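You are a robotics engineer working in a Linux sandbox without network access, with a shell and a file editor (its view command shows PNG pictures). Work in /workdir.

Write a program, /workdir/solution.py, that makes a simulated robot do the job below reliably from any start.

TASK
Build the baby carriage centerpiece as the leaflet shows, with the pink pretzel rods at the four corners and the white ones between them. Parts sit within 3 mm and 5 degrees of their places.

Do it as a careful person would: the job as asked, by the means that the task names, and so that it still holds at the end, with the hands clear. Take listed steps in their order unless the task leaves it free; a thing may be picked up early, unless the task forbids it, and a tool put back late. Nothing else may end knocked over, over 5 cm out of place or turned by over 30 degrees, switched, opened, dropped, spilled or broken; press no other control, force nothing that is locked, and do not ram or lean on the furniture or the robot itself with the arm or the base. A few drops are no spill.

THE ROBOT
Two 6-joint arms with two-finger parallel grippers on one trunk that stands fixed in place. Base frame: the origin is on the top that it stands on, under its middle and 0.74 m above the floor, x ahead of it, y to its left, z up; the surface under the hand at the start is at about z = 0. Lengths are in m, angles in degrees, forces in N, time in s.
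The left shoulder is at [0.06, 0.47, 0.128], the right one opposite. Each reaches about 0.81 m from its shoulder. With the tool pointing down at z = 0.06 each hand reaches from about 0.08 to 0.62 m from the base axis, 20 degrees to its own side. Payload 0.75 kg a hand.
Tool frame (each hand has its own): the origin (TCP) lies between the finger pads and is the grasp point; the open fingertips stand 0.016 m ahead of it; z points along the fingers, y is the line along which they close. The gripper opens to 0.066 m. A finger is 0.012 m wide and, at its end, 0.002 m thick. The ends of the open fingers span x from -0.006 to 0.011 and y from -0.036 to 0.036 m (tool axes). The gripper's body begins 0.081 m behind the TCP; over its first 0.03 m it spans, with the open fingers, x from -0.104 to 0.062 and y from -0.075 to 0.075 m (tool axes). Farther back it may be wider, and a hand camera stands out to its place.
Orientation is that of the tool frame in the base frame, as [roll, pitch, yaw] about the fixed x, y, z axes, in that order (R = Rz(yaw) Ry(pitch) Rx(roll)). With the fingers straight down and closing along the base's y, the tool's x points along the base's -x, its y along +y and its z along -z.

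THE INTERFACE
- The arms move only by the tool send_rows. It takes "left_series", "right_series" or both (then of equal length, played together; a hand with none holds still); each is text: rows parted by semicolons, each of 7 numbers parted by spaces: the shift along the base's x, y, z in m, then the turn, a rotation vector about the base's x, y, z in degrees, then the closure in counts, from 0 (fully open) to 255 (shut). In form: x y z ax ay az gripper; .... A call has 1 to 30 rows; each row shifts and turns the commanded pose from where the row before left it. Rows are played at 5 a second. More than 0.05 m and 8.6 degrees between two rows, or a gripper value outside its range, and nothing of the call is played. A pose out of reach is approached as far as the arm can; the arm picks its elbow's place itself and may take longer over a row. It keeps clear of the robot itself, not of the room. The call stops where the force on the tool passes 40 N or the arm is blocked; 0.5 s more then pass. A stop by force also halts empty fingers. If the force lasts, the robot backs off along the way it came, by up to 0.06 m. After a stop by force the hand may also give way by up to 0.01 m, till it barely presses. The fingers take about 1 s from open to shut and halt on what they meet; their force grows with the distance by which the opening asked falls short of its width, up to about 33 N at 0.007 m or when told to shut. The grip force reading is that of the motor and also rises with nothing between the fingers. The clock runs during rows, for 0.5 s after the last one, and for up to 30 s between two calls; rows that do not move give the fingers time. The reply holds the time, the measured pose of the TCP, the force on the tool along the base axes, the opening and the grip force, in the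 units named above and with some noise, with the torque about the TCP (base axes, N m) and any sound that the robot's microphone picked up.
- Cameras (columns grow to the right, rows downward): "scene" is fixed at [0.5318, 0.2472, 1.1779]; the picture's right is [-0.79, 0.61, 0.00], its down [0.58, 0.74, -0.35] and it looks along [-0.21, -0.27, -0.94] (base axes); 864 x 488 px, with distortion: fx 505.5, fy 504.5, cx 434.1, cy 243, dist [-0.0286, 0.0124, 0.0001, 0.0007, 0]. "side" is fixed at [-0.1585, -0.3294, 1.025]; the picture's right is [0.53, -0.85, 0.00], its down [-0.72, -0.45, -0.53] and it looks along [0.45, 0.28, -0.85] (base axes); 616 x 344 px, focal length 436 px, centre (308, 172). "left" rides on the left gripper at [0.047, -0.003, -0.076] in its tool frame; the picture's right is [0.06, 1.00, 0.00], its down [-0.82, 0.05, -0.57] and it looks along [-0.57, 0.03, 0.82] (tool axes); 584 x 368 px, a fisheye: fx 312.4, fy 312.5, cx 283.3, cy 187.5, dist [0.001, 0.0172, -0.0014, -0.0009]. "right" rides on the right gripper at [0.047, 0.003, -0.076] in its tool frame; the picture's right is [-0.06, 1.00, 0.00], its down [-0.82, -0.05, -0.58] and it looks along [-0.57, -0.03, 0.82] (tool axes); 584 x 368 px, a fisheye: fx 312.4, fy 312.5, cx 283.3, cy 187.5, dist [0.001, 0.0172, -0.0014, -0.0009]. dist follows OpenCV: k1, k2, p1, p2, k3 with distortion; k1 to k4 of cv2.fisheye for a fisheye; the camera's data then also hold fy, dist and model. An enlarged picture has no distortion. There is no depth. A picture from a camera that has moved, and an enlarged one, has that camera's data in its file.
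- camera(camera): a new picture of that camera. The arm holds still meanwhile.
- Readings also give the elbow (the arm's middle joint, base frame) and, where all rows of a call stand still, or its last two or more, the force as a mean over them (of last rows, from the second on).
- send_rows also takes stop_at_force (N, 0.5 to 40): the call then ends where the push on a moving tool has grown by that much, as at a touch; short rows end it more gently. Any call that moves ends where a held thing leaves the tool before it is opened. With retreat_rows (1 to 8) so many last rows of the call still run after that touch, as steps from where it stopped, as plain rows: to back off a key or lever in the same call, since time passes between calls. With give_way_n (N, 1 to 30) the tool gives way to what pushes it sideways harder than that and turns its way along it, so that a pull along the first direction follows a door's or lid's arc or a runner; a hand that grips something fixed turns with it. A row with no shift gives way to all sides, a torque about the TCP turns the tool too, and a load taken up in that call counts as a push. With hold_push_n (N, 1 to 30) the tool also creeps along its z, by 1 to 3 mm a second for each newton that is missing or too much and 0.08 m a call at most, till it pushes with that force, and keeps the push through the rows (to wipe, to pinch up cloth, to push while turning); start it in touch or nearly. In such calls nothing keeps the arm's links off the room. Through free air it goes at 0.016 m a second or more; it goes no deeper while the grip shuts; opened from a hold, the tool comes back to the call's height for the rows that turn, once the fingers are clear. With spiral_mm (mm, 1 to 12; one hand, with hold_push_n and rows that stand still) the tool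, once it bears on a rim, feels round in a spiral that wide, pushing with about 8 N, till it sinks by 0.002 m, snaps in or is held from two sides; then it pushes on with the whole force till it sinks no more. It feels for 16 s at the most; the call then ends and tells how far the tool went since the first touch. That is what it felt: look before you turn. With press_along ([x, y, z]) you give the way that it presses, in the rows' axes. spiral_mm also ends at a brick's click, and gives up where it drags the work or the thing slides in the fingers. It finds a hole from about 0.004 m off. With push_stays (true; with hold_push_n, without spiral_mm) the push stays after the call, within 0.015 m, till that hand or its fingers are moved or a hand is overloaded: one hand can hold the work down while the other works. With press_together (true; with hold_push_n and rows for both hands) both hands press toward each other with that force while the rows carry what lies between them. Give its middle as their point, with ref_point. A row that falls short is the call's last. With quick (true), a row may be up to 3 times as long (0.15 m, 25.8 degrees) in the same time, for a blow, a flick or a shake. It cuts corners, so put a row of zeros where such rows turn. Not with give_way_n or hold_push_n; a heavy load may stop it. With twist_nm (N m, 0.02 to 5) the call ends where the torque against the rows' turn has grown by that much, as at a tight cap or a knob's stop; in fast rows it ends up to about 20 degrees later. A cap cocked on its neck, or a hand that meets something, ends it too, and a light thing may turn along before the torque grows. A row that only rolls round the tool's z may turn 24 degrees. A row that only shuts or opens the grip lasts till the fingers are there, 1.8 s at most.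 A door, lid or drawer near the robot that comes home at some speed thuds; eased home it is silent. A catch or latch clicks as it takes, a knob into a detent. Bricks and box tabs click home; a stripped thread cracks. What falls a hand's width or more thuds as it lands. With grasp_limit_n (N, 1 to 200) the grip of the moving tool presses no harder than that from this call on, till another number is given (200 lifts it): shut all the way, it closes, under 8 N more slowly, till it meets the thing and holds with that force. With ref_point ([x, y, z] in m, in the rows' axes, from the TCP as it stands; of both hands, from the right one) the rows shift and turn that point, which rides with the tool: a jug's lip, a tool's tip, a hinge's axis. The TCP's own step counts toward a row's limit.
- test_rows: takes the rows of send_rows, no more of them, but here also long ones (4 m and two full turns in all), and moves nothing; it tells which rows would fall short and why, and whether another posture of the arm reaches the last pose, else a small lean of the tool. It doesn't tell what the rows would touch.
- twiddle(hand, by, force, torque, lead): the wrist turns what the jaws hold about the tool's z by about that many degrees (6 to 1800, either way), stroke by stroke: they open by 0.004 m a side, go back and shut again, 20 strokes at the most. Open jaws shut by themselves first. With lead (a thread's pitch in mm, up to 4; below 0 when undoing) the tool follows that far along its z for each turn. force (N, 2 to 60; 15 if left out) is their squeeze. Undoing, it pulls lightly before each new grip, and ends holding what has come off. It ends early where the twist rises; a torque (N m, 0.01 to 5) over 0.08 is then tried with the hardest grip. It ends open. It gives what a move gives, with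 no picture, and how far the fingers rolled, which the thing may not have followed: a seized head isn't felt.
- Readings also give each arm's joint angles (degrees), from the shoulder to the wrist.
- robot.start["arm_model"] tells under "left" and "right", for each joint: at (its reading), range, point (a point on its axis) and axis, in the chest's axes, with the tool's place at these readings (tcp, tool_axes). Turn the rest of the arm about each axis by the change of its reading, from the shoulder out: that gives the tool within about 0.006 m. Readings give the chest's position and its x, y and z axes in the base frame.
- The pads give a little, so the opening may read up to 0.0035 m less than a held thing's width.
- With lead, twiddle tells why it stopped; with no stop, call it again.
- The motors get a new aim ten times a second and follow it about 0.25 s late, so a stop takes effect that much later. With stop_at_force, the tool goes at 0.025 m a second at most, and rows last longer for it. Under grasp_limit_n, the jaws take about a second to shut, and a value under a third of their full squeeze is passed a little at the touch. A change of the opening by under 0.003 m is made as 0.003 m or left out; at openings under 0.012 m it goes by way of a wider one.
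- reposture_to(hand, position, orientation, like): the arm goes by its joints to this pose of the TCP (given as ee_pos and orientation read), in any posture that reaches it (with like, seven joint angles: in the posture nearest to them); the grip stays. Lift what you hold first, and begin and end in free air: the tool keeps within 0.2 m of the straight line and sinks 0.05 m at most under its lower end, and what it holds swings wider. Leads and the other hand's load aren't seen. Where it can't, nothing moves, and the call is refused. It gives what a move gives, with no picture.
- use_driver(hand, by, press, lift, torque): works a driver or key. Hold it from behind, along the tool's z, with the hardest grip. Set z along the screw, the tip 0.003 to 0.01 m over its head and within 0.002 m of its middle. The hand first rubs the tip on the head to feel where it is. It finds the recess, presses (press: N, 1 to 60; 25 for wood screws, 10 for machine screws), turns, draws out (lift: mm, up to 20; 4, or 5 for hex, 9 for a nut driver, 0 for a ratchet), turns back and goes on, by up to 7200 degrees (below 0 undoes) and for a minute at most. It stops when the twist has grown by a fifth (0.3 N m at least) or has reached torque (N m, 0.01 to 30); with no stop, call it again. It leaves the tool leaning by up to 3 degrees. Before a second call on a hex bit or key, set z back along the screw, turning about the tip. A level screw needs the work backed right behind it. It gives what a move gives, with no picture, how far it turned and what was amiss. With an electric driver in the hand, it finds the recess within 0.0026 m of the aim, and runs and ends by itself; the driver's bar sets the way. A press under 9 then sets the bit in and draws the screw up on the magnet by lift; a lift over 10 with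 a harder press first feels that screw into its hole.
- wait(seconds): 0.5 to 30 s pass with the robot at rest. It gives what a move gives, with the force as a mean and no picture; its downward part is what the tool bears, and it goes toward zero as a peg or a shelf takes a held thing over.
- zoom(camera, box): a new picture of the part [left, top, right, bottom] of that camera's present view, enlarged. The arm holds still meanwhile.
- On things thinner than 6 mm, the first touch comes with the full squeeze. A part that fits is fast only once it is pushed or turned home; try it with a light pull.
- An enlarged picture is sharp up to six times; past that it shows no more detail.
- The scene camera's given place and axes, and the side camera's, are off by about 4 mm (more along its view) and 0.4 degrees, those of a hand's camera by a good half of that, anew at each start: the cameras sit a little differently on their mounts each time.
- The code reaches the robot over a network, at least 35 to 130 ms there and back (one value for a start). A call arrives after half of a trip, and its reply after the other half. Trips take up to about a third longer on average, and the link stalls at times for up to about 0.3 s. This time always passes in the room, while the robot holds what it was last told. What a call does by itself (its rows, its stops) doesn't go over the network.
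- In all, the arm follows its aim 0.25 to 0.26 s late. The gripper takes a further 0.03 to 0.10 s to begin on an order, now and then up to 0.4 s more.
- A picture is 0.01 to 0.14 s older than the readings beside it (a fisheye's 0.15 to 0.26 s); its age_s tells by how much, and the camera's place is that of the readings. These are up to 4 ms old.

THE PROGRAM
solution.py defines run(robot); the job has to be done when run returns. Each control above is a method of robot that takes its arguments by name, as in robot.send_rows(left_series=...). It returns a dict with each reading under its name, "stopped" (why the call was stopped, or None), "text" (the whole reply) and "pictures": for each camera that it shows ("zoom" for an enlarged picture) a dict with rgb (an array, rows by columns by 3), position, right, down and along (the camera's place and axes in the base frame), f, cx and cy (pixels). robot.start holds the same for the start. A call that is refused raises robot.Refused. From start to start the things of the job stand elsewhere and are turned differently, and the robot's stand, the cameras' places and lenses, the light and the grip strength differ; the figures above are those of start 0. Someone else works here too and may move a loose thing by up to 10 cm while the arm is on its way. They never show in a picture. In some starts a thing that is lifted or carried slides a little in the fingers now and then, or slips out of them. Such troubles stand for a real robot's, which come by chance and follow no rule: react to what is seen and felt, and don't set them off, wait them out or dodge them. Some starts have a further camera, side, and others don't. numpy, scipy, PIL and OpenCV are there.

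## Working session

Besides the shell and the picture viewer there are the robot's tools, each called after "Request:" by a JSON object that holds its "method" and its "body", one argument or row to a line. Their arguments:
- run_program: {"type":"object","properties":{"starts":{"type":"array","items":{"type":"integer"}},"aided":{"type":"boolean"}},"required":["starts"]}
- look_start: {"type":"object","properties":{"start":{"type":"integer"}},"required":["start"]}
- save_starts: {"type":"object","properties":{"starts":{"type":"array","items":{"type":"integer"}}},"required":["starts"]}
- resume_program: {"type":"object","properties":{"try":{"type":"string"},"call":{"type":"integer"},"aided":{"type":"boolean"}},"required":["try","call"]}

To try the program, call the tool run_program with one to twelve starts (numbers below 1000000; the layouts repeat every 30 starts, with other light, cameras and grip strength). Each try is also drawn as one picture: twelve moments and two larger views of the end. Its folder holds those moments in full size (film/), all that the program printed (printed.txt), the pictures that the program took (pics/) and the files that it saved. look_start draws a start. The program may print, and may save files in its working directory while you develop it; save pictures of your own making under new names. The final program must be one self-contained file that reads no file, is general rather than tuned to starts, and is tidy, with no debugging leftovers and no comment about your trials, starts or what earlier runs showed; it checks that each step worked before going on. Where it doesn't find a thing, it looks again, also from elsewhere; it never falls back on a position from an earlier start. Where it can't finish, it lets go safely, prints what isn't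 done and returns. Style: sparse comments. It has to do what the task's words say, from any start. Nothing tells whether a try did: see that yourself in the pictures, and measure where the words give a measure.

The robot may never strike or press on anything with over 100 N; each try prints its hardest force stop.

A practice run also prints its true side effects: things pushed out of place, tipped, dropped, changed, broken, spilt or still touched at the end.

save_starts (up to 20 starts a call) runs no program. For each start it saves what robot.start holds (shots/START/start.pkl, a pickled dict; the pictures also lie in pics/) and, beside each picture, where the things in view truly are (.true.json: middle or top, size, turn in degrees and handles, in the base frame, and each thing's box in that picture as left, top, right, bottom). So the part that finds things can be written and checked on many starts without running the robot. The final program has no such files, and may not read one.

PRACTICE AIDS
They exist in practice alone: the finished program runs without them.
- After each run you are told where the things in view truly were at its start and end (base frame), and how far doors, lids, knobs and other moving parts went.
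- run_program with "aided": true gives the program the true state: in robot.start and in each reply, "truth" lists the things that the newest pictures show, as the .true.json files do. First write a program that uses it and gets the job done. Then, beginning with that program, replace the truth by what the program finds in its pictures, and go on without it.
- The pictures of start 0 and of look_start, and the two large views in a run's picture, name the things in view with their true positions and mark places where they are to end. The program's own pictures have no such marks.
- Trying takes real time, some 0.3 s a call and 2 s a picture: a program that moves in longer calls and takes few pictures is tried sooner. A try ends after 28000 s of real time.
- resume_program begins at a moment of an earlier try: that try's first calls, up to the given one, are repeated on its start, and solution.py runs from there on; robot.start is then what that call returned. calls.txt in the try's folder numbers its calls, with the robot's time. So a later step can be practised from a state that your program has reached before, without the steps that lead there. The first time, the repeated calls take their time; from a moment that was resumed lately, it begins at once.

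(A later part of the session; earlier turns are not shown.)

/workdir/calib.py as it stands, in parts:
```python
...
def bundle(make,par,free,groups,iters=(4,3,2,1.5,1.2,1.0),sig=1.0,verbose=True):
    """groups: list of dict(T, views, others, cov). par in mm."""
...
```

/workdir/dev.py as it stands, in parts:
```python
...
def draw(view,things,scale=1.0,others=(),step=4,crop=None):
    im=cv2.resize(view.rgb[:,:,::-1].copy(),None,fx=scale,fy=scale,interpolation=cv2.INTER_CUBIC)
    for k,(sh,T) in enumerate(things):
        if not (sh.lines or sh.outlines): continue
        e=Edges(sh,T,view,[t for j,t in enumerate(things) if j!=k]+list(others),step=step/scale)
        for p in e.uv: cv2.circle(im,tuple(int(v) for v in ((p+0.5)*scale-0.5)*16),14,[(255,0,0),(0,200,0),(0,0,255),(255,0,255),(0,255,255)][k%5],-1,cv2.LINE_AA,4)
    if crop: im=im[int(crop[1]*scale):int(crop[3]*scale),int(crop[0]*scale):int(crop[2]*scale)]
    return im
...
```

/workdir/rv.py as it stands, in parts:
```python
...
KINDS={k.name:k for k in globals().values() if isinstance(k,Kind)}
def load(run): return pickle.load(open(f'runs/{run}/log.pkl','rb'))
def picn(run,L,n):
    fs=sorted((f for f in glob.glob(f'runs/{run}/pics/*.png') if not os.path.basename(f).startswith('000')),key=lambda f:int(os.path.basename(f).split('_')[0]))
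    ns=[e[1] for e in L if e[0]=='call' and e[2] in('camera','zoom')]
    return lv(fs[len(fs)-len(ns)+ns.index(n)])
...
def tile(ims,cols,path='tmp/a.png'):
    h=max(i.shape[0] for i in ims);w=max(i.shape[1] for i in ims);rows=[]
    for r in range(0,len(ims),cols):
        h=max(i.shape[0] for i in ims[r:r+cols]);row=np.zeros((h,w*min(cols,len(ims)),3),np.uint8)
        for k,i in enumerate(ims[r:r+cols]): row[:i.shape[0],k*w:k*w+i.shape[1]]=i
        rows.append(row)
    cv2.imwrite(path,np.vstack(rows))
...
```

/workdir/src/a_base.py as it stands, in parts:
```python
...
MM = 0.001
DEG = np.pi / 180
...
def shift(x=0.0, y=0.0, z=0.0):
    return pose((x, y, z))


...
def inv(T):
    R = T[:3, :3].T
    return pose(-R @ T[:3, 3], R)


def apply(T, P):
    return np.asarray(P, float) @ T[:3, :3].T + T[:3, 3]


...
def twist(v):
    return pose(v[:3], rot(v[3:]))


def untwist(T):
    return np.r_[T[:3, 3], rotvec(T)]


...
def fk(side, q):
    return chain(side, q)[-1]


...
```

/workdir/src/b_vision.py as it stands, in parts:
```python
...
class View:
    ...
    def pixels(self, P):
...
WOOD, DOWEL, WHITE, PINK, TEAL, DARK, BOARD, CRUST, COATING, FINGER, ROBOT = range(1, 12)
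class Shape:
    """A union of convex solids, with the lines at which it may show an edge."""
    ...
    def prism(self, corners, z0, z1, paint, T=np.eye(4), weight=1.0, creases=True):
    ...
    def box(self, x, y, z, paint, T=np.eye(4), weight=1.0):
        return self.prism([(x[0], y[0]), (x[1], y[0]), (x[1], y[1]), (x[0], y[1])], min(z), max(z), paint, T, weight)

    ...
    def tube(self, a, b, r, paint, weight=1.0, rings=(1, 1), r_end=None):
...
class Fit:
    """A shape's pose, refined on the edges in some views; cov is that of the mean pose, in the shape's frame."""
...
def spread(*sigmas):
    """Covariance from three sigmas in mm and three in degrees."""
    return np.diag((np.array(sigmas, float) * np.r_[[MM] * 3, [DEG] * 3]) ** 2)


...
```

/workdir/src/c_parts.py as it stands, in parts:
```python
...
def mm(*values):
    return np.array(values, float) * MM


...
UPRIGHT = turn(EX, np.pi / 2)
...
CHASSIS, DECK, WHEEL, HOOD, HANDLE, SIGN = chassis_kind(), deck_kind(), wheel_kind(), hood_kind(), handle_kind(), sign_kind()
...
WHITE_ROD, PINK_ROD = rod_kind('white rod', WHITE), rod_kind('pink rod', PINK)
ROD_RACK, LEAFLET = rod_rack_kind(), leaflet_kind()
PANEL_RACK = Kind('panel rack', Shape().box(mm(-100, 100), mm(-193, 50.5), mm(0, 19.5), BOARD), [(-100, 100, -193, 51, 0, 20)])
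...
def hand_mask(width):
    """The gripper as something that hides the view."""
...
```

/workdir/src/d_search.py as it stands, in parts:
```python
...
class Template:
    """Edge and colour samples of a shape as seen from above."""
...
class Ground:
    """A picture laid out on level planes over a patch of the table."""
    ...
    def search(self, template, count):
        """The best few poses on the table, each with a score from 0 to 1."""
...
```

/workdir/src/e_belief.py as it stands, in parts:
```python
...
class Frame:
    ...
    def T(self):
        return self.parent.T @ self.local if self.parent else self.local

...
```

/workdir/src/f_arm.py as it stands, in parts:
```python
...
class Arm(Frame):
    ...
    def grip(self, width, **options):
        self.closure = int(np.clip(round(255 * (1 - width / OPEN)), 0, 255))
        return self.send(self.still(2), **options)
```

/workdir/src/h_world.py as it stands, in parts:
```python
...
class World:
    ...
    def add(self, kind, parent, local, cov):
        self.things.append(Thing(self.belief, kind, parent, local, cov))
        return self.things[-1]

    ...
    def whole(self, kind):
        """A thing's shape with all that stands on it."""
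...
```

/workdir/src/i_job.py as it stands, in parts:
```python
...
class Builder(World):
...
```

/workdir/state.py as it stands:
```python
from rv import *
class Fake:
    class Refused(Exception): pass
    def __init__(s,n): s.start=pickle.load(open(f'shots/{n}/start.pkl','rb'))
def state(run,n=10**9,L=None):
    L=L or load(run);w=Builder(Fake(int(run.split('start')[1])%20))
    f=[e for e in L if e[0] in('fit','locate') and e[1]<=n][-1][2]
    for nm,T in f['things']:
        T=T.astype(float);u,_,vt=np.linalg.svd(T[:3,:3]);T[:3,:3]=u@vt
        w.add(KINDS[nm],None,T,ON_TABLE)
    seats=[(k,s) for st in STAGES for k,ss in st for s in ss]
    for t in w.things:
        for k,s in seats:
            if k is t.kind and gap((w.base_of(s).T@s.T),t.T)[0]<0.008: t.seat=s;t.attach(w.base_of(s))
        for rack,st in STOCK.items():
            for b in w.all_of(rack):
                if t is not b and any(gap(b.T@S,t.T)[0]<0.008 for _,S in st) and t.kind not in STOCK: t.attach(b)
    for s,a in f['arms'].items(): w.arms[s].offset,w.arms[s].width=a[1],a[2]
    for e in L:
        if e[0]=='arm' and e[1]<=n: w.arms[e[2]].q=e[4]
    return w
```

```bash
cd /workdir && for s in 11 15 17; do echo == $s; grep -h redness runs/013_start$s/trace.txt; awk '/plan hood/{p=1} p' runs/013_start$s/trace.txt | grep -v -E "vantage" | cut -c1-150 | head -64; done
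```

```text
== 11
9 17s redness [0.   0.05 0.   0.   0.07 0.   0.04 0.05]
15 17s redness [-0.04  0.24 -0.06 -0.06   nan -0.06  0.24  0.25]
21 104s redness [0.01 0.33 0.   0.   0.23 0.   0.23 0.24]
329 784s plan hood right 0.0 [-66.   0.  26.] tilt 0.0
336 808s close in hood [True] [  0.59  -0.32 -44.76   0.17  -0.95  -0.04]
338 810s close in hood [True] [ -1.64  -0.13 -22.03   0.24  -0.37   0.02]
342 818s gripped hood 57.0 [ 0.5  -0.33  0.48  0.02 -0.02 -0.03] [-0.34  0.64  0.16  0.02 -0.08  0.06]
343 821s lifted 57.0
348 836s watch [[True, True], [True, True]] [ 7.26  5.5  27.35 -0.12 -3.37 -0.83] [0.15 0.17 0.14 0.21 0.17 0.12]
352 841s watch [[True, True], [True, True]] [ 0.72  0.07 16.45 -0.27 -0.31  0.03] [0.09 0.12 0.11 0.14 0.11 0.08]
355 845s watch [[True, True]] [ 0.84  0.09 14.91  0.09 -0.27  0.06] [0.15 0.17 0.15 0.12 0.1  0.08]
356 848s peck 0 [ 0.03  0.39 -4.66 -0.01  0.15 -0.18]
357 850s home [ 0.68  0.94 -0.01  0.03  0.1   0.07]
361 854s watch [[True, True], [True, True]] [-0.34  0.38  1.25 -1.05  1.34 -0.13] [0.13 0.13 0.1  0.17 0.16 0.11]
361 854s plan handle right 2.06 [89.  0.  6.] tilt 28.0
368 874s close in handle [True] [  0.95  -0.71 -46.02  -0.09   0.21  -0.25]
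370 876s close in handle [True] [  0.89   0.45 -22.52   0.01   0.35  -0.24]
375 886s gripped handle 53.0 [-0.91 -0.49  0.1   0.09 -0.2   0.4 ] [ 0.29 -0.34  0.2   0.07  0.04 -0.04]
376 889s lifted 53.0
381 904s watch [[True, True], [None, True]] [-1.04  0.24 37.12 -0.14 -0.81  0.71] [0.68 1.11 0.77 0.28 0.24 0.25]
384 907s watch [[True, True], [None, True]] [ 2.17  1.96 28.91  0.27  0.06 -0.45] [0.38 0.7  0.54 0.19 0.13 0.13]
387 911s watch [[True, True]] [ 0.2   0.43 22.   -0.06  0.03  0.05] [0.37 0.65 0.51 0.16 0.11 0.11]
388 914s peck 0 [ 0.99 -0.66 -1.34  0.1  -0.47 -0.31]
391 919s peck 1 [ 0.03  1.32 -1.53  0.26 -0.39  0.  ]
394 925s peck 2 [ 1.08  0.22 -1.74  0.07 -0.47 -0.17]
397 930s peck 3 [ 1.31  0.14 -2.06  0.24 -0.45 -0.21]
400 934s watch [[True, True]] [-0.63 -0.72 23.14  0.    0.39 -0.03] [0.4  0.72 0.49 0.17 0.11 0.12]
401 936s peck 4 [ 1.78  0.86 -4.29  0.31 -0.48 -0.12]
402 939s home [ 0.48 -0.66 -0.23  0.03 -0.2   0.01]
406 944s watch [[True, True], [True, True]] [ 0.3   0.35 -0.84 -0.2   1.62 -0.57] [0.22 0.15 0.11 0.17 0.21 0.2 ]
406 944s plan white rod right 0.01 [-18.   0.   6.] tilt 15.0
412 962s close in white rod [True, None] [  0.34  -0.3  -45.03  -0.06   0.1    0.07]
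414 964s close in white rod [True, True] [  1.12  -1.72 -21.29  -0.42   0.24   0.11]
418 971s gripped white rod 10.3 [-0.64 -0.03  0.62 -0.07  0.05  0.06] [-0.51  0.11  0.34 -0.12  0.05 -0.01]
419 974s lifted 10.1
424 995s watch [[True, True], [True, False]] [ 0.53 -4.65 46.14 -1.34  0.46 -0.47] [0.89 1.34 0.58 0.67 0.47 0.86]
428 1000s watch [[True, True], [True, False]] [-1.78 -3.56 25.39 -1.53  0.73 -0.01] [0.55 0.88 0.44 0.45 0.29 0.86]
431 1004s watch [[True, True]] [-0.96 -0.52 24.07 -0.24  0.24  0.03] [0.49 0.79 0.38 0.4  0.26 0.86]
432 1006s peck 0 [ 0.87  0.39  4.04  0.32 -0.91 -0.2 ]
435 1012s peck 1 [ 4.31 -0.86  3.7   0.08 -1.19 -0.26]
438 1018s peck 2 [ 1.4   0.16  3.57  0.33 -1.03  0.03]
441 1023s peck 3 [ 0.97 -0.54  3.57  0.27 -0.93 -0.02]
443 1025s watch [[True, False]] [-0.04 -0.25 23.8   0.06  0.01 -0.06] [0.71 1.09 1.05 0.44 0.27 0.86]
444 1028s peck 4 [ 1.86 -0.87  3.54  0.35 -1.19 -0.02]
447 1033s peck 5 [ 1.49 -0.03  3.46  0.47 -0.84 -0.17]
450 1039s peck 6 [ 1.18 -0.9   3.21  0.27 -0.91  0.  ]
452 1043s peck 7 [ 2.59 -1.67  2.87  0.02 -1.09 -0.04]
454 1044s watch [[True, False]] [-0.4  -0.69 23.25 -0.16  0.07  0.14] [0.94 1.32 1.42 0.47 0.28 0.87]
455 1047s peck 8 [ 0.49  0.25  2.17  0.38 -0.58 -0.23]
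458 1053s peck 9 [ 0.09 -0.12  2.27  0.46 -0.68 -0.2 ]
461 1059s peck 10 [ 1.24  0.23  2.09  0.43 -0.83 -0.31]
464 1064s peck 11 [ 0.33  0.08  1.86  0.33 -0.54 -0.14]
467 1068s watch [[True, False]] [-0.18  0.51 22.31  0.02  0.09  0.15] [1.09 1.52 1.73 0.5  0.29 0.88]
468 1070s peck 12 [ 0.33 -0.32  1.51  0.2  -0.67 -0.23]
471 1076s peck 13 [ 1.6   0.98  1.71  0.29 -0.87  0.01]
474 1082s peck 14 [-0.77  0.15  1.5   0.36 -0.72 -0.1 ]
476 1086s peck 15 [ 0.24 -0.35  1.11  0.01 -0.54  0.14]
479 1089s watch [[True, False]] [ 0.76  2.05 23.35  0.11 -0.33 -0.07] [1.22 1.68 1.97 0.52 0.3  0.88]
480 1092s peck 16 [ 0.43  1.39  0.98  0.53 -0.84 -0.08]
482 1096s peck 17 [ 1.44 -1.37  0.69  0.05 -0.55  0.26]
485 1101s peck 18 [-0.85 -0.49  0.37  0.3  -0.51  0.12]
487 1105s peck 19 [ 0.4   0.36  0.61  0.1  -0.65  0.03]
490 1109s watch [[True, False]] [ 0.77  1.36 24.02  0.09 -0.21 -0.12] [1.33 1.84 2.21 0.55 0.31 0.89]
491 1111s peck 20 [-0.1   0.48  0.15  0.41 -0.6  -0.23]
494 1117s peck 21 [ 0.83 -0.44  0.17  0.27 -0.63 -0.19]
497 1122s peck 22 [ 1.02 -0.07 -0.39  0.04 -0.62  0.  ]
499 1126s peck 23 [ 0.65 -1.59 -0.45  0.18 -0.36 -0.03]
== 15
10 19s redness [0.01 0.33 0.01 0.   0.31 0.01 0.33 0.31]
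327 792s plan hood right 0.01 [-66.   0.  26.] tilt 0.0
333 812s close in hood [True] [  0.71   0.61 -45.96  -0.11  -0.04   0.03]
335 815s close in hood [True] [ -0.24   0.52 -21.56  -0.34   0.18  -0.03]
339 823s gripped hood 56.8 [-1.43 -0.17 -1.31  0.14  0.04 -0.21] [-1.3  -0.36 -1.31  0.21  0.04 -0.22]
340 826s lifted 56.8
345 841s watch [[True, True], [True, True]] [ 1.31 -1.61 29.91 -1.25  0.63 -1.26] [0.13 0.2  0.19 0.19 0.15 0.14]
348 844s watch [[True, True], [True, True]] [-0.77 -0.57 18.79  0.03 -0.26 -0.15] [0.09 0.13 0.14 0.13 0.12 0.09]
351 848s watch [[True, True]] [ 0.07  0.32 14.04  0.12 -0.07  0.05] [0.14 0.16 0.16 0.11 0.11 0.08]
352 851s peck 0 [ 0.53 -0.05 -4.68 -0.04 -0.12  0.07]
353 853s home [ 0.93  0.45  0.18  0.2  -0.43  0.06]
357 857s watch [[True, True], [True, True]] [ 0.17  0.45  0.63 -0.68  0.69 -0.  ] [0.09 0.13 0.12 0.15 0.1  0.11]
357 857s plan handle right 1.68 [89.  0.  6.] tilt 52.0
363 875s close in handle [True] [ -0.7    0.49 -45.29  -0.18  -0.05  -0.15]
365 877s close in handle [True] [  0.3    0.45 -22.88  -0.09  -0.04  -0.14]
369 885s gripped handle 52.9 [-0.2   0.49  0.   -0.07 -0.08  0.08] [ 0.06  0.45 -0.13 -0.06 -0.04  0.17]
370 888s lifted 52.9
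375 904s watch [[True, True], [None, True]] [-0.61 -3.72 39.99 -0.73  0.8  -0.42] [0.52 0.93 0.65 0.28 0.22 0.22]
379 909s watch [[True, True], [None, True]] [ 1.    1.63 28.89  0.11 -0.02  0.01] [0.39 0.68 0.53 0.18 0.13 0.13]
382 913s watch [[True, True]] [ 0.26  0.99 23.39 -0.   -0.06  0.01] [0.32 0.57 0.44 0.15 0.1  0.11]
383 916s peck 0 [ 1.58  0.84 -1.04 -0.13 -0.51  0.33]
386 922s peck 1 [-0.   -0.5  -4.35  0.11 -0.05  0.2 ]
387 924s home [ 0.64 -0.57 -0.65  0.27 -0.18 -0.13]
391 929s watch [[True, True], [True, True]] [ 0.22  0.67 -0.91 -0.1   1.84 -0.34] [0.23 0.15 0.11 0.17 0.23 0.23]
391 929s plan white rod right 0.2 [-18.   0.   6.] tilt 30.0
397 949s close in white rod [True, True] [  0.01   1.65 -45.06  -0.12  -0.1    0.2 ]
399 951s close in white rod [True, True] [  0.26   1.19 -21.49  -0.12   0.23   0.33]
402 957s gripped white rod 9.0 [ 0.54  0.59  0.58 -0.34  0.03  0.07] [ 0.48  0.56  0.62 -0.3   0.01  0.12]
404 961s trouble the white rod is not where it was
407 967s refind scene rod rack 0.68
407 967s plan white rod right 0.2 [-18.   0.   6.] tilt 30.0
411 976s close in white rod [True, True] [  0.28   0.55 -45.42   0.02   0.03  -0.04]
413 979s close in white rod [True, True] [  0.35   0.66 -21.84  -0.17   0.25   0.2 ]
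418 988s gripped white rod 8.2 [ 0.75  0.18  0.35 -0.06  0.09  0.14] [ 0.85  0.02  0.18 -0.02  0.04  0.04]
420 993s trouble the white rod is not where it was
423 997s refind scene rod rack 0.67
423 997s plan white rod right 0.2 [-18.   0.   6.] tilt 30.0
428 1010s close in white rod [False, False] [ -1.16  -0.74 -44.59   0.11  -0.13   0.38]
428 1010s trouble the rod rack is not where it was
== 17
8 11s redness [0.   0.28 0.   0.   0.26 0.   0.3  0.16]
341 812s plan hood right 0.11 [-66.   0.  26.] tilt 15.0
346 834s trouble the hood is not where it was
350 844s refind scene hood 0.86
350 844s plan hood right 0.11 [-66.   0.  26.] tilt 15.0
353 856s trouble the hood is not where it was
357 866s refind scene hood 0.86
357 866s plan hood right 0.11 [-66.   0.  26.] tilt 15.0
360 878s trouble the hood is not where it was
```

```bash
cd /workdir
dmesg 2>/dev/null | tail -5; awk '/plan long/{n++} n>=1&&n<=2' runs/013_start11/trace.txt | cut -c1-150 | head -32; rm -f tmp/a.png; ./py rv.py 013_start11 9 412 414 423 424 428 013_start15 411 413 428 013_start17 346 s=320 c=4
```

```text
21 104s plan long panel left 0.0 [ 0. 39. 45.] tilt 0.0
25 114s close in long panel [False, True] [  0.87  -2.13 -44.75  -0.47   0.37  -0.3 ]
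27 117s close in long panel [True, True] [  1.67  -1.01 -21.88  -0.11  -0.77   0.31]
31 124s gripped long panel 3.1 [-0.   -0.02 -0.37 -0.09  0.03  0.2 ] [ 0.07  0.28 -0.38 -0.18  0.02  0.  ]
32 127s lifted 3.1
32 127s vantage right [-0.   -0.26  0.18] hidden 0.0 score 0.5
37 141s watch [[True, True], [True, True]] [-1.15  1.3  70.47  0.3   0.69 -0.1 ] [0.22 0.33 0.29 0.32 0.16 0.1 ]
40 144s watch [[True, True], [True, True]] [ 0.53 -0.39 61.74 -0.21  0.22 -0.15] [0.12 0.2  0.19 0.19 0.09 0.07]
42 146s watch [[True, True]] [ 0.22 -0.35 58.23 -0.22 -0.12  0.25] [0.11 0.2  0.16 0.16 0.08 0.08]
43 149s peck 0 [ 0.95 -0.49 -2.36 -0.26 -0.12  0.16]
44 153s home [ 1.49 -1.92 17.85 -1.78 -0.81  0.26]
45 156s home [ 1.27 -1.78 16.35 -1.68 -0.76  0.25]
46 159s home [ 1.11 -2.08 15.65 -1.68 -0.67  0.32]
50 163s watch [[True, False], [True, True]] [ 0.09 -0.35  0.25  1.52 -0.55  1.09] [0.66 0.63 0.94 0.67 1.36 0.1 ]
50 163s plan long panel left 0.11 [  0. -39.  45.] tilt 15.0
54 172s close in long panel [True, True] [ -2.93  -0.91 -45.66   0.51   1.45  -0.14]
56 174s close in long panel [True, True] [ -2.91  -0.1  -22.39   0.12   0.31  -0.02]
60 182s gripped long panel 3.1 [ 0.45 -0.78  0.15 -0.06  0.13 -0.08] [ 0.08 -0.66  0.09 -0.1  -0.02 -0.06]
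61 184s lifted 3.1
61 184s vantage right [-0.   -0.21  0.15] hidden 0.0 score 0.25
66 199s watch [[True, True], [False, True]] [-0.23  1.72 72.45  0.53 -1.94 -0.15] [0.27 0.43 0.35 0.41 0.24 0.43]
70 204s watch [[True, True], [True, True]] [ 0.84  2.07 61.01  0.21  0.21  0.44] [0.17 0.23 0.23 0.23 0.1  0.12]
73 208s watch [[True, True]] [-0.28 -0.37 57.6  -0.14  0.14  0.1 ] [0.12 0.2  0.15 0.17 0.08 0.11]
74 211s peck 0 [-0.17  0.26 -4.86  0.09 -0.1   0.21]
75 215s home [ 0.97 -0.55  0.31 -0.16 -0.02  0.24]
79 220s watch [[True, True], [True, True]] [-0.46 -0.13  0.09  0.16  0.01  0.11] [0.4  0.19 0.14 0.19 0.13 0.09]
79 220s plan end panel left 0.0 [-86.   0.  45.] tilt 0.0
84 232s close in end panel [True, True] [  2.34  -0.74 -43.7    0.18  -0.71   0.04]
86 234s close in end panel [True, True] [  1.07  -0.45 -22.03  -0.07   0.12  -0.21]
89 240s gripped end panel 3.1 [ 0.17  0.93  0.23  0.06  0.05 -0.22] [-0.09  1.19  0.12 -0.08  0.12 -0.22]
90 243s lifted 3.1
90 243s vantage right [ 0.07 -0.25  0.18] hidden 0.0 score 0.54
```

View /workdir/tmp/a.png

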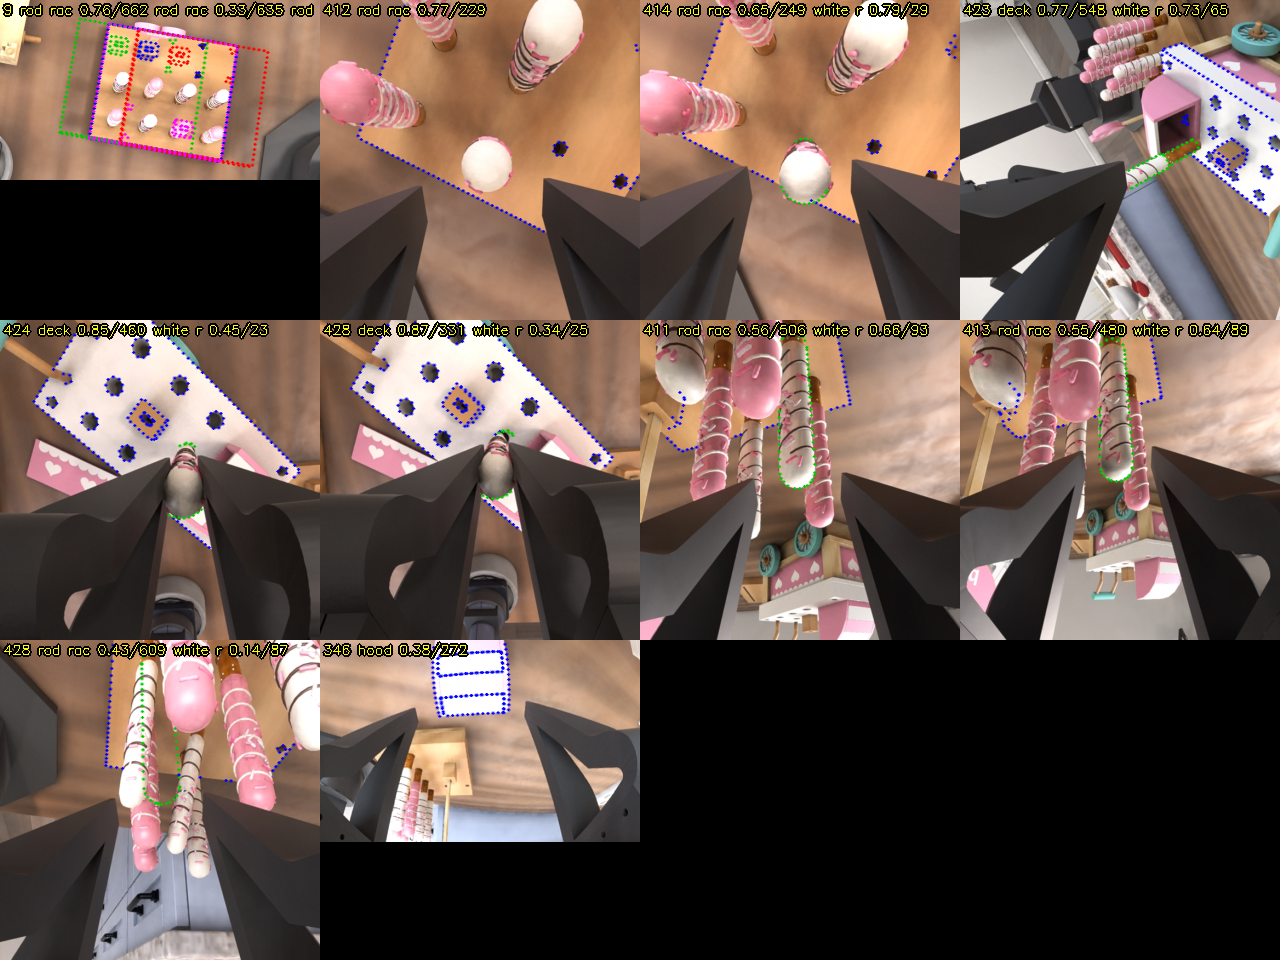

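```bash
cd /workdir && rm -f tmp/a.png; ./py rv.py 013_start11 36 42 49 50 s=480 c=2; cat > tmp/t4.py <<'EOF'
from state import *
L=load(sys.argv[1])
for e in L:
    if e[0]=='call' and int(sys.argv[2])<=e[1]<=int(sys.argv[3]) and e[2]=='send_rows':
        s='left' if 'left_series' in e[3] else 'right';r=e[4]
        print(e[1],s,len(e[3][s+'_series'].split(';')),r[s+'_ee_pos'],'F',r[s+'_wrist_force'],'w',r[s+'_gripper_width'],r[s+'_grip_force'],r['stopped'],[l for l in r['text'].split('\n') if 'ound' in l or 'hear' in l])
EOF
./py tmp/t4.py 013_start11 41 48;./py tmp/t4.py 013_start11 417 420; ./py tmp/t4.py 013_start15 401 404;  ./py tmp/t4.py 013_start15 417 420
```

```text
41 left 5 [0.2384, 0.0574, 0.1454] F [2.3, -4.6, 1.4] w 0.0031 22.8 None []
43 left 7 [0.2391, 0.0573, 0.1398] F [-0.2, -0.6, 0.4] w 0.0031 22.9 None []
44 left 18 [0.239, 0.057, 0.1048] F [-1.6, 5.2, 17.7] w 0.0031 22.8 None []
45 left 9 [0.2388, 0.0571, 0.1033] F [-1.7, 3.2, 16.6] w 0.0031 23.2 None []
46 left 9 [0.2387, 0.0568, 0.1026] F [-4.5, 11.0, 10.9] w 0.0031 23.0 None []
47 left 2 [0.2387, 0.0561, 0.0954] F [-0.4, 0.2, 4.8] w 0.0141 0.2 None []
48 left 11 [0.2386, 0.0584, 0.1455] F [-1.1, 2.8, -3.0] w 0.0141 0.1 None []
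417 right 5 [0.1272, -0.2901, 0.1242] F [2.1, -0.8, -2.5] w 0.0299 0.0 None []
418 right 2 [0.1273, -0.29, 0.1245] F [-1.3, -1.6, -0.7] w 0.0103 22.6 None []
419 right 12 [0.1269, -0.2895, 0.1696] F [3.1, 1.2, -0.1] w 0.0101 23.4 None []
420 left 25 [0.2654, 0.1458, 0.2669] F [-1.4, 0.7, -1.6] w 0.0651 0.1 None []
401 right 5 [0.2583, -0.3821, 0.1226] F [3.0, 0.0, -0.2] w 0.0299 0.2 None []
402 right 2 [0.2583, -0.382, 0.1226] F [3.8, 0.5, 0.1] w 0.009 33.0 None []
403 right 2 [0.2584, -0.382, 0.1226] F [1.9, 0.7, -1.0] w 0.0299 0.0 None []
404 right 11 [0.267, -0.406, 0.1659] F [-4.5, -0.4, -2.1] w 0.0299 0.1 None []
417 right 5 [0.2136, -0.3472, 0.1205] F [-5.4, 0.0, -2.2] w 0.0299 0.0 None []
418 right 2 [0.2137, -0.3474, 0.1206] F [-2.2, 1.4, -0.1] w 0.0082 32.6 None []
419 right 2 [0.2138, -0.3474, 0.1207] F [0.9, -1.0, -1.1] w 0.03 0.0 None []
420 right 11 [0.2106, -0.3738, 0.1633] F [1.6, -2.0, -1.6] w 0.03 0.1 None []
```

View /workdir/tmp/a.png

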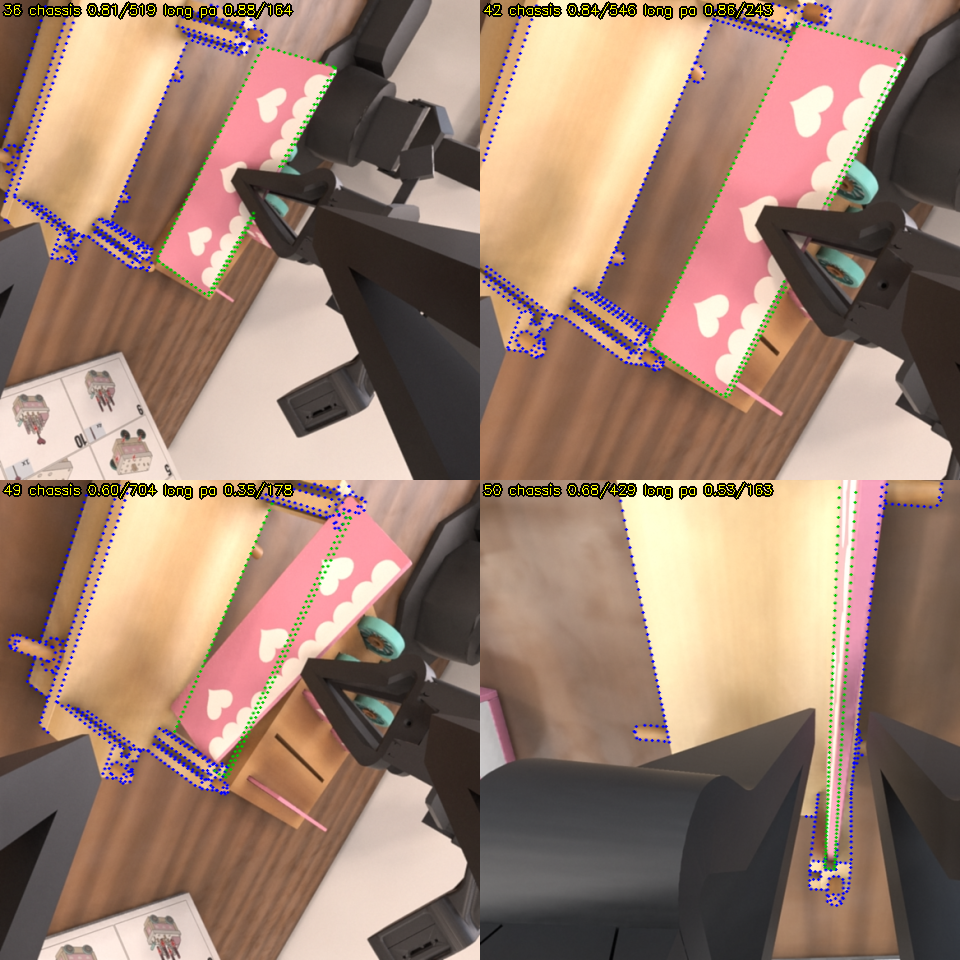

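```bash
cd /workdir && cat > tmp/t5.py <<'EOF'
from state import *
L=load('013_start17');v=picn('013_start17',L,346)
print(v.rgb[10:130:8,275].tolist())
ims=[cv2.resize(v.rgb[:200,180:380,::-1],None,fx=2,fy=2)]
L=load('013_start11')
for n in (423,427,431):
    v=picn('013_start11',L,n);f=[e[2] for e in L if e[0]=='fit' and e[1]==n][-1];v.T=f['camT']
    c=v.pixels(apply(f['T'],(0,0,0.025)))[0];s=v.f*0.04/np.linalg.norm(f['T'][:3,3]-v.T[:3,3])
    sc=200/s;im=draw(v,[(WHITE_ROD.shape,f['T'])],sc,step=7,crop=(max(c[0]-s,0),max(c[1]-s,0),c[0]+s,c[1]+s));ims.append(im)
tile(ims,4)
d=json.load(open('shots/3/pics/000_scene.true.json'));print([(x['name'],x['size']) for x in d['things'] if 'rod' in x['name'] or 'sign' in x['name']])
import resource,time
w=Builder(Fake(3));t0=time.time();g=Ground(w.lenses['scene'],(0,-.62),(.78,.55))
for k in [CHASSIS, PANEL_RACK, ROD_RACK, DECK, LEAFLET, HOOD, HANDLE]:
    g.search(Template(Shape().add(w.whole(k),k.rests[0])),8);print(k.name,round(time.time()-t0,1),resource.getrusage(0).ru_maxrss//1024,'MB',len(g.planes),len(g.maps))
EOF
rm -f tmp/a.png; ./py tmp/t5.py
```

```text
[[255, 242, 255], [255, 242, 255], [254, 254, 254], [254, 255, 255], [255, 255, 255], [255, 255, 255], [255, 255, 255], [255, 255, 255], [255, 255, 255], [255, 255, 255], [255, 255, 255], [255, 255, 255], [253, 253, 253], [255, 255, 255], [255, 254, 254]]
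[('heart sign', [0.058, 0.007, 0.17]), ('pink pretzel rod', [0.015, 0.015, 0.13]), ('white pretzel rod', [0.015, 0.015, 0.13]), ('pink pretzel rod', [0.015, 0.015, 0.13])]
chassis 0.9 305 MB 6 120
panel rack 2.2 460 MB 9 393
rod rack 3.1 562 MB 12 552
deck 3.8 606 MB 12 661
leaflet 6.5 1151 MB 33 1352
hood 7.1 1214 MB 33 1570
handle 7.4 1259 MB 33 1667
```

View /workdir/tmp/a.png

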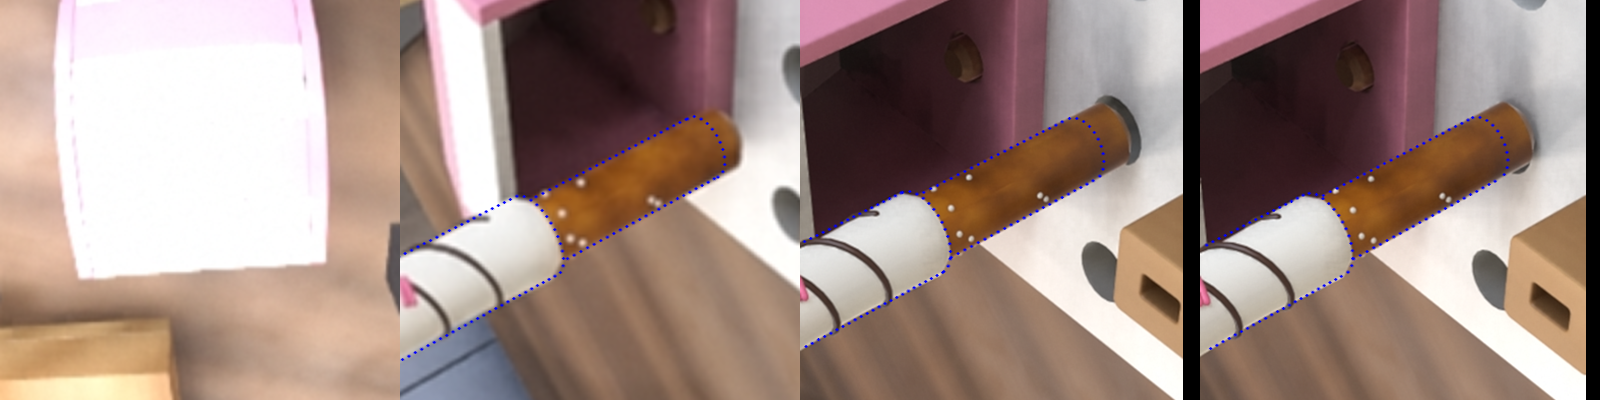

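```bash
cd /workdir && cat calib.py; grep -n "^def " tmp/shapes.py
```

```text
from dev import *
def all_lines(shape,eye):
    lines=[(a,b) for a,b,w in shape.lines]
    for a,b,r0,r1,w in shape.outlines:
        L=np.linalg.norm(b-a);k=(b-a)/L;z=(eye-a)@k;out=eye-a-z*k
        c=np.clip((r0+(r1-r0)/L*z)/max(np.linalg.norm(out),1e-9),-.999,.999)
        for s in(1,-1):
            n=c*unit(out)+s*np.sqrt(1-c*c)*np.cross(k,unit(out));lines.append((a+r0*n,b+r1*n))
    return np.array([l[0] for l in lines]),np.array([l[1] for l in lines])
def bundle(make,par,free,groups,iters=(4,3,2,1.5,1.2,1.0),sig=1.0,verbose=True):
    """groups: list of dict(T, views, others, cov). par in mm."""
    par=dict(par);p0=dict(par);nf=len(free)
    for px in iters:
        sh=make(par);shp=[make({**par,k:par[k]+0.05}) for k in free]
        N=nf+6*len(groups);H=np.zeros((N,N));b=np.zeros(N);tot=0;hit=0
        for gi,g in enumerate(groups):
            sl=slice(nf+6*gi,nf+6*gi+6)
            H[sl,sl]+=np.linalg.inv(g.get('cov',spread(10,10,10,5,5,5)))
            for v in g['views']:
                e=Edges(sh,g['T'],v,g.get('others',()),step=3)
                if len(e.P)<4: continue
                eye=apply(inv(g['T']),v.T[:3,3]);A,B=all_lines(sh,eye)
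                d=B-A;fr=np.clip(((e.P[:,None]-A)*d).sum(2)/((d*d).sum(1)+1e-15),0,1)
                dist=np.linalg.norm(A+fr[...,None]*d-e.P[:,None],axis=2)+1e-4*(1-np.abs(e.along@unit(d).T));i=dist.argmin(1);fr=fr[np.arange(len(i)),i][:,None]
                Js=np.zeros((len(i),N))
                for k,s2 in enumerate(shp):
                    A2,B2=all_lines(s2,eye);Js[:,k]=(((A2-A)[i]*(1-fr)+(B2-B)[i]*fr)*e.J[:,:3]).sum(1)/0.05
                Js[:,sl]=e.J
                o,m=e.peaks(px*2.5,1.0);vote=m*np.exp(-.5*(o/px)**2);t=vote.sum(1);w=t/(t+.25)
                r=(vote*o).sum(1)/(t+1e-9)
                H+=Js.T@(Js*w[:,None]);b+=Js.T@(w*r);tot+=len(w);hit+=w.sum()/0.8
        H[:nf,:nf]+=np.eye(nf)/sig**2;b[:nf]-=np.array([par[k]-p0[k] for k in free])/sig**2
        x=np.linalg.solve(H,b)
        for k,n in enumerate(free): par[n]+=x[k]
        for gi,g in enumerate(groups): g['T']=g['T']@twist(x[nf+6*gi:nf+6*gi+6])
    sd=np.sqrt(np.diag(np.linalg.inv(H)))
    if verbose: print(f'support {hit/tot:.2f}',' '.join(f'{n}={par[n]:.2f}({sd[k]:.2f})' for k,n in enumerate(free)))
    return par
def acquire(sh,T,views,reach=40,others=(),cov=spread(6,6,6,4,4,4),count=4,r=4*MM):
    best=None
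    for T1 in shift_search(sh,T,views[0],reach,others,count):
        f=Fit(sh,T1,views[:1],cov,others,reach=r)
        if len(views)>1: f=Fit(sh,f.T,views,cov,others,reach=1.5*MM)
        if best is None or f.support>best.support: best=f
    return best
def m(*a): return np.array(a,float)*MM
3:def deck(p):
18:def chassis(p):
35:def wheel(p):
45:def prack(p):
53:def rod(p,paint=COATING):
60:def rrack(p,rods=True):
68:def hood(p,n=5,m=10):
79:def handle(p):
```

```bash
cd /workdir && cat > tmp/t6.py <<'EOF'
from state import *
from calib import bundle
def groups(kind,runs,cams=('left','right'),least=0.5,most=14,sel=lambda f:True):
    G=[]
    for run in runs:
        L=load(run)
        for e in L:
            if e[0]=='fit' and e[2]['kind']==kind and e[2]['cam'] in cams and e[2]['support']>least and e[2]['count']>50 and sel(e[2]):
                f=e[2];v=picn(run,L,e[1]);v.T=f['camT']
                oth=[(KINDS[nm].shape,T.astype(float)) for j,(nm,T) in enumerate(f['things']) if j!=f['idx']]+[(hand_mask(a[2]),fk(s,a[0]+a[1])) for s,a in f['arms'].items()]
                G.append(dict(T=f['T'],views=[v],others=oth,cov=spread(2,2,2,1,1,1),n=(run,e[1])))
    return [G[i] for i in np.unique(np.linspace(0,len(G)-1,most).astype(int))]
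def handle(p):
    g=np.array([p['gx'],0,p['gz']])
    s=Shape().tube(mm(*g)-mm(0,p['gl'],0),mm(*g)+mm(0,p['gl'],0),p['gr']*MM,TEAL)
    for y in(-20,20):
        s.tube(mm(0,y,0),mm(0,y,p['k']),p['r']*MM,DOWEL,rings=(1,0));s.tube(mm(0,y,p['k']),mm(g[0],y,g[2]),p['r']*MM,DOWEL,rings=(0,0))
    return s
if __name__=='__main__':
    G=groups('handle',['013_start11','013_start15'],most=20);print([g['n'][1] for g in G])
    p=bundle(handle,dict(gx=23,gz=70.5,gl=27,gr=7.5,k=44,r=3.3),['gx','gz','gl','gr','k','r'],G)
    ims=[]
    for g in G[::2][:8]:
        v=g['views'][0];c=v.pixels(apply(g['T'],(0,0,0.035)))[0];s=min(v.f*0.055/np.linalg.norm(apply(g['T'],(0,0,0.035))-v.T[:3,3]),200)
        ims.append(draw(v,[(handle(p),g['T'])],190/s,others=g['others'],step=7,crop=(max(c[0]-s,0),max(c[1]-s,0),c[0]+s,c[1]+s)))
    tile(ims,4)
EOF
rm -f tmp/a.png; ./py tmp/t6.py
```

```text
[365, 368, 370, 380, 381, 383, 384, 387, 400, 405, 406, 361, 363, 365, 374, 375, 378, 379, 382, 391]
support 0.86 gx=22.18(0.04) gz=68.78(0.12) gl=26.55(0.02) gr=7.91(0.01) k=40.76(0.09) r=3.39(0.00)
```

View /workdir/tmp/a.png

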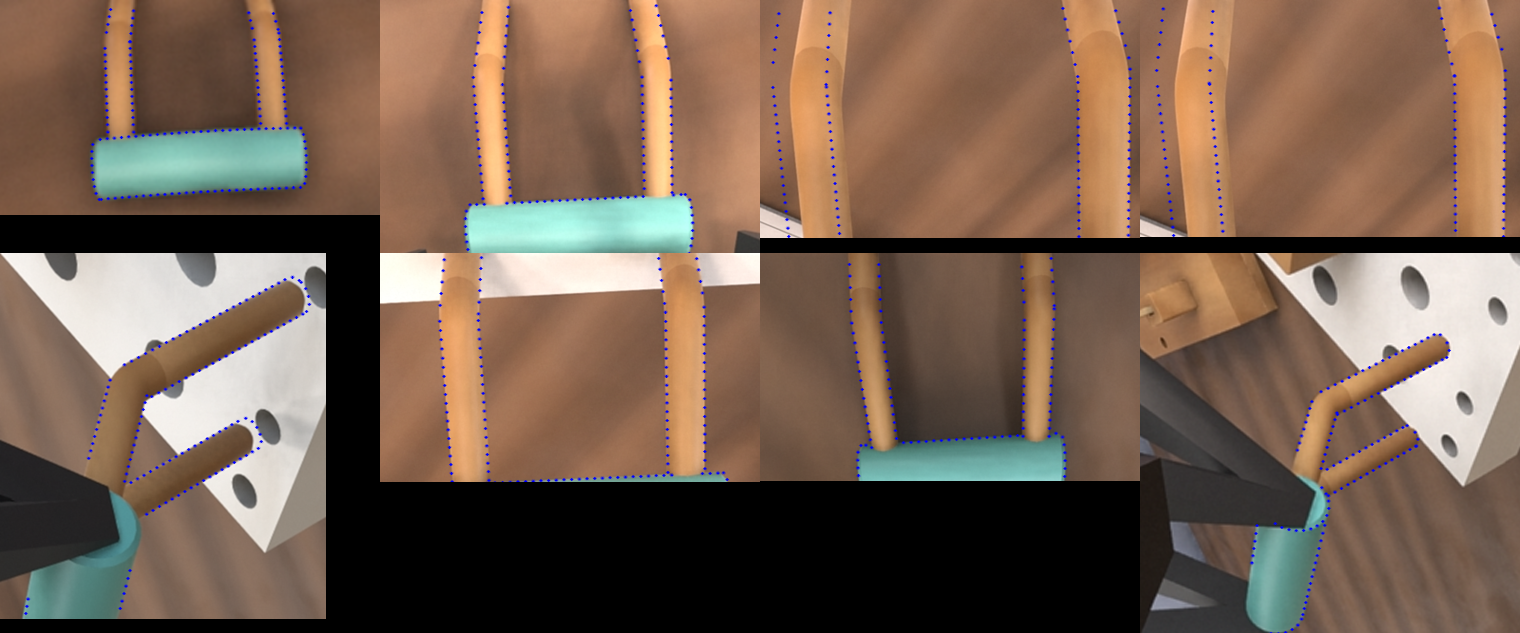

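```bash
cd /workdir && df -h . | tail -1; du -sh runs; cat > tmp/t7.py <<'EOF'
from t6 import *
def handle(p):
    g=np.array([p['gx'],0,p['gz']]);t=p['t']
    s=Shape().tube(mm(*g)-mm(0,p['gl'],0),mm(*g)+mm(0,p['gl'],0),p['gr']*MM,TEAL)
    for y in(-p['y'],p['y']):
        s.tube(mm(0,y,t),mm(0,y,t+1.2),(p['r']-1.2)*MM,DOWEL,rings=(1,0),r_end=p['r']*MM)
        s.tube(mm(0,y,t+1.2),mm(0,y,p['k']),p['r']*MM,DOWEL,rings=(0,0));s.tube(mm(0,y,p['k']),mm(g[0],y,g[2]),p['r']*MM,DOWEL,rings=(0,0))
    return s
G=groups('handle',['013_start11','013_start15'],most=20)
p0=dict(gx=22,gz=70,gl=26.6,gr=8,k=42,r=3.45,t=0,y=20)
for g in G:
    T0=g['T'];best=max((Fit(handle(p0),T0@twist(np.random.default_rng(k).normal(size=6)*np.r_[[.002]*3,[.02]*3]*(k>0)),g['views'],spread(5,5,5,4,4,4),g['others'],3*MM) for k in range(6)),key=lambda f:f.support)
    g['T']=best.T;print(g['n'][1],round(best.support,2),(untwist(inv(T0)@best.T)/np.r_[[MM]*3,[DEG]*3]).round(1),end='; ')
p=bundle(handle,p0,['gx','gl','gr','k','r','t'],G)
def rod(p):
    r,top=p['r']*MM,p['top']*MM
    s=Shape().tube(mm(0,0,0),mm(0,0,p['c']),p['rc']*MM,CRUST,rings=(1,0)).tube(mm(0,0,p['c']),(0,0,top),r,COATING,rings=(1,0))
    a=np.linspace(0,1.45,5)
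    for u,v in zip(a,a[1:]): s.tube((0,0,top+r*np.sin(u)),(0,0,top+r*np.sin(v)),r*np.cos(u),WHITE,rings=(0,0.5),r_end=r*np.cos(v))
    return s
G=groups('white rod',['013_start11'],most=5,sel=lambda f:f['cam']=='left')[:3]
for g in G: g['T']=g['T']@shift(z=-0.005);g['cov']=spread(.5,.5,3,.3,.3,.3)
p=bundle(rod,dict(r=7.5,top=122.5,c=45,rc=6),['r','c','rc'],G)
def hood(p):
    s=Shape();R=p['R']*MM;x0=p['x']*MM;z0=p['z']*MM;w=p['w'];
    arc=lambda r,a:np.c_[x0-r*np.sin(a),z0+r*np.cos(a)]
    for y in (mm(-w,-p['wi']),mm(p['wi'],w)):
        s.prism(np.r_[[(x0-R,0),(x0,0)],arc(R,np.linspace(0,np.pi/2,11))],*y,PINK,UPRIGHT,creases=False);s.lines+=[((x0,v,0),(x0,v,z0+R),1) for v in y]
    a=np.linspace(0,np.pi/2,6)
    for i in range(5): s.prism(np.r_[arc(p['Rc']*MM,a[i:i+2]),arc(p['Ri']*MM,a[i:i+2][::-1])],-p['wi']*MM,p['wi']*MM,PINK if i%2 else WHITE,UPRIGHT)
    return s.box((x0-R,x0),mm(-p['wi'],p['wi']),mm(0,p['f']),PINK)
G=groups('hood',['013_start11','013_start15'],most=16)
p=bundle(hood,dict(R=56,x=28,z=4,w=29,wi=25,Rc=55.5,Ri=52.5,f=4),['R','z','w','wi','Rc','Ri','f'],G)
ims=[]
for g in G[1::2][:8]:
    v=g['views'][0];c=v.pixels(apply(g['T'],(0,0,0.03)))[0];s=min(v.f*0.05/np.linalg.norm(apply(g['T'],(0,0,0.03))-v.T[:3,3]),290)
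    ims.append(draw(v,[(hood(p),g['T'])],190/s,others=g['others'],step=7,crop=(max(c[0]-s,0),max(c[1]-s,0),c[0]+s,c[1]+s)))
tile(ims,4)
EOF
rm -f tmp/a.png; cd /workdir && PYTHONPATH=/workdir/tmp:$PYTHONPATH ./py tmp/t7.py
```

```text
/dev/vda        252G  2.1G   80G   3% /
633M	runs
365 0.91 [ 2.1 -0.5  0.3 -0.9 -2.2 -1.4]; 368 0.92 [ 0.8 -0.3  0.5 -0.7 -0.7 -1.1]; 370 0.92 [ 0.4 -0.3  0.4 -0.6 -0.3 -1.1]; 380 0.84 [ 0.6  1.3  1.1  0.3  0.1 -0.4]; 381 0.84 [ 2.7  0.5 -1.9 -0.7  1.9 -0.9]; 383 0.85 [-1.8 -3.5 -2.6 -0.2 -0.1  0.3]; 384 0.84 [ 3.4  0.6 -2.  -0.6  1.3 -0.9]; 387 0.88 [-2.1 -3.9 -3.  -0.1 -0.1  0.5]; 400 0.87 [-1.7 -2.7  0.2 -0.6  1.1  0.4]; 405 0.89 [-1.3 -0.8  0.2  0.7  1.2  0.3]; 406 0.86 [ 0.6 -0.2  0.2 -0.3  0.  -0.1]; 361 0.91 [ 0.8  0.4 -0.1  0.7 -1.7  1.6]; 363 0.92 [-0.1 -0.1  0.2 -0.1 -0.3 -0.1]; 365 0.94 [-0.4 -0.   0.2 -0.1  0.1 -0. ]; 374 0.91 [ 0.8  1.7  1.4  0.   0.2 -0.2]; 375 0.86 [-1.3 -0.   0.7  0.   1.6  0. ]; 378 0.86 [ 0.3  0.9  0.6  0.4  0.1 -0.3]; 379 0.86 [-1.6  0.1  0.8  0.1  1.8 -0.2]; 382 0.86 [ 0.3  0.8  0.6  0.4  0.1 -0.2]; 391 0.83 [-0.   0.   0.3  0.1 -0.2  0.2]; support 0.94 gx=22.29(0.04) gl=26.63(0.02) gr=7.98(0.01) k=41.59(0.05) r=3.43(0.00) t=-0.58(0.14)
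support 0.84 r=7.43(0.02) c=44.25(0.19) rc=5.89(0.02)
support 0.79 R=56.72(0.12) z=3.09(0.05) w=28.71(0.06) wi=25.01(0.05) Rc=56.28(0.12) Ri=52.57(0.12) f=4.79(0.04)
```

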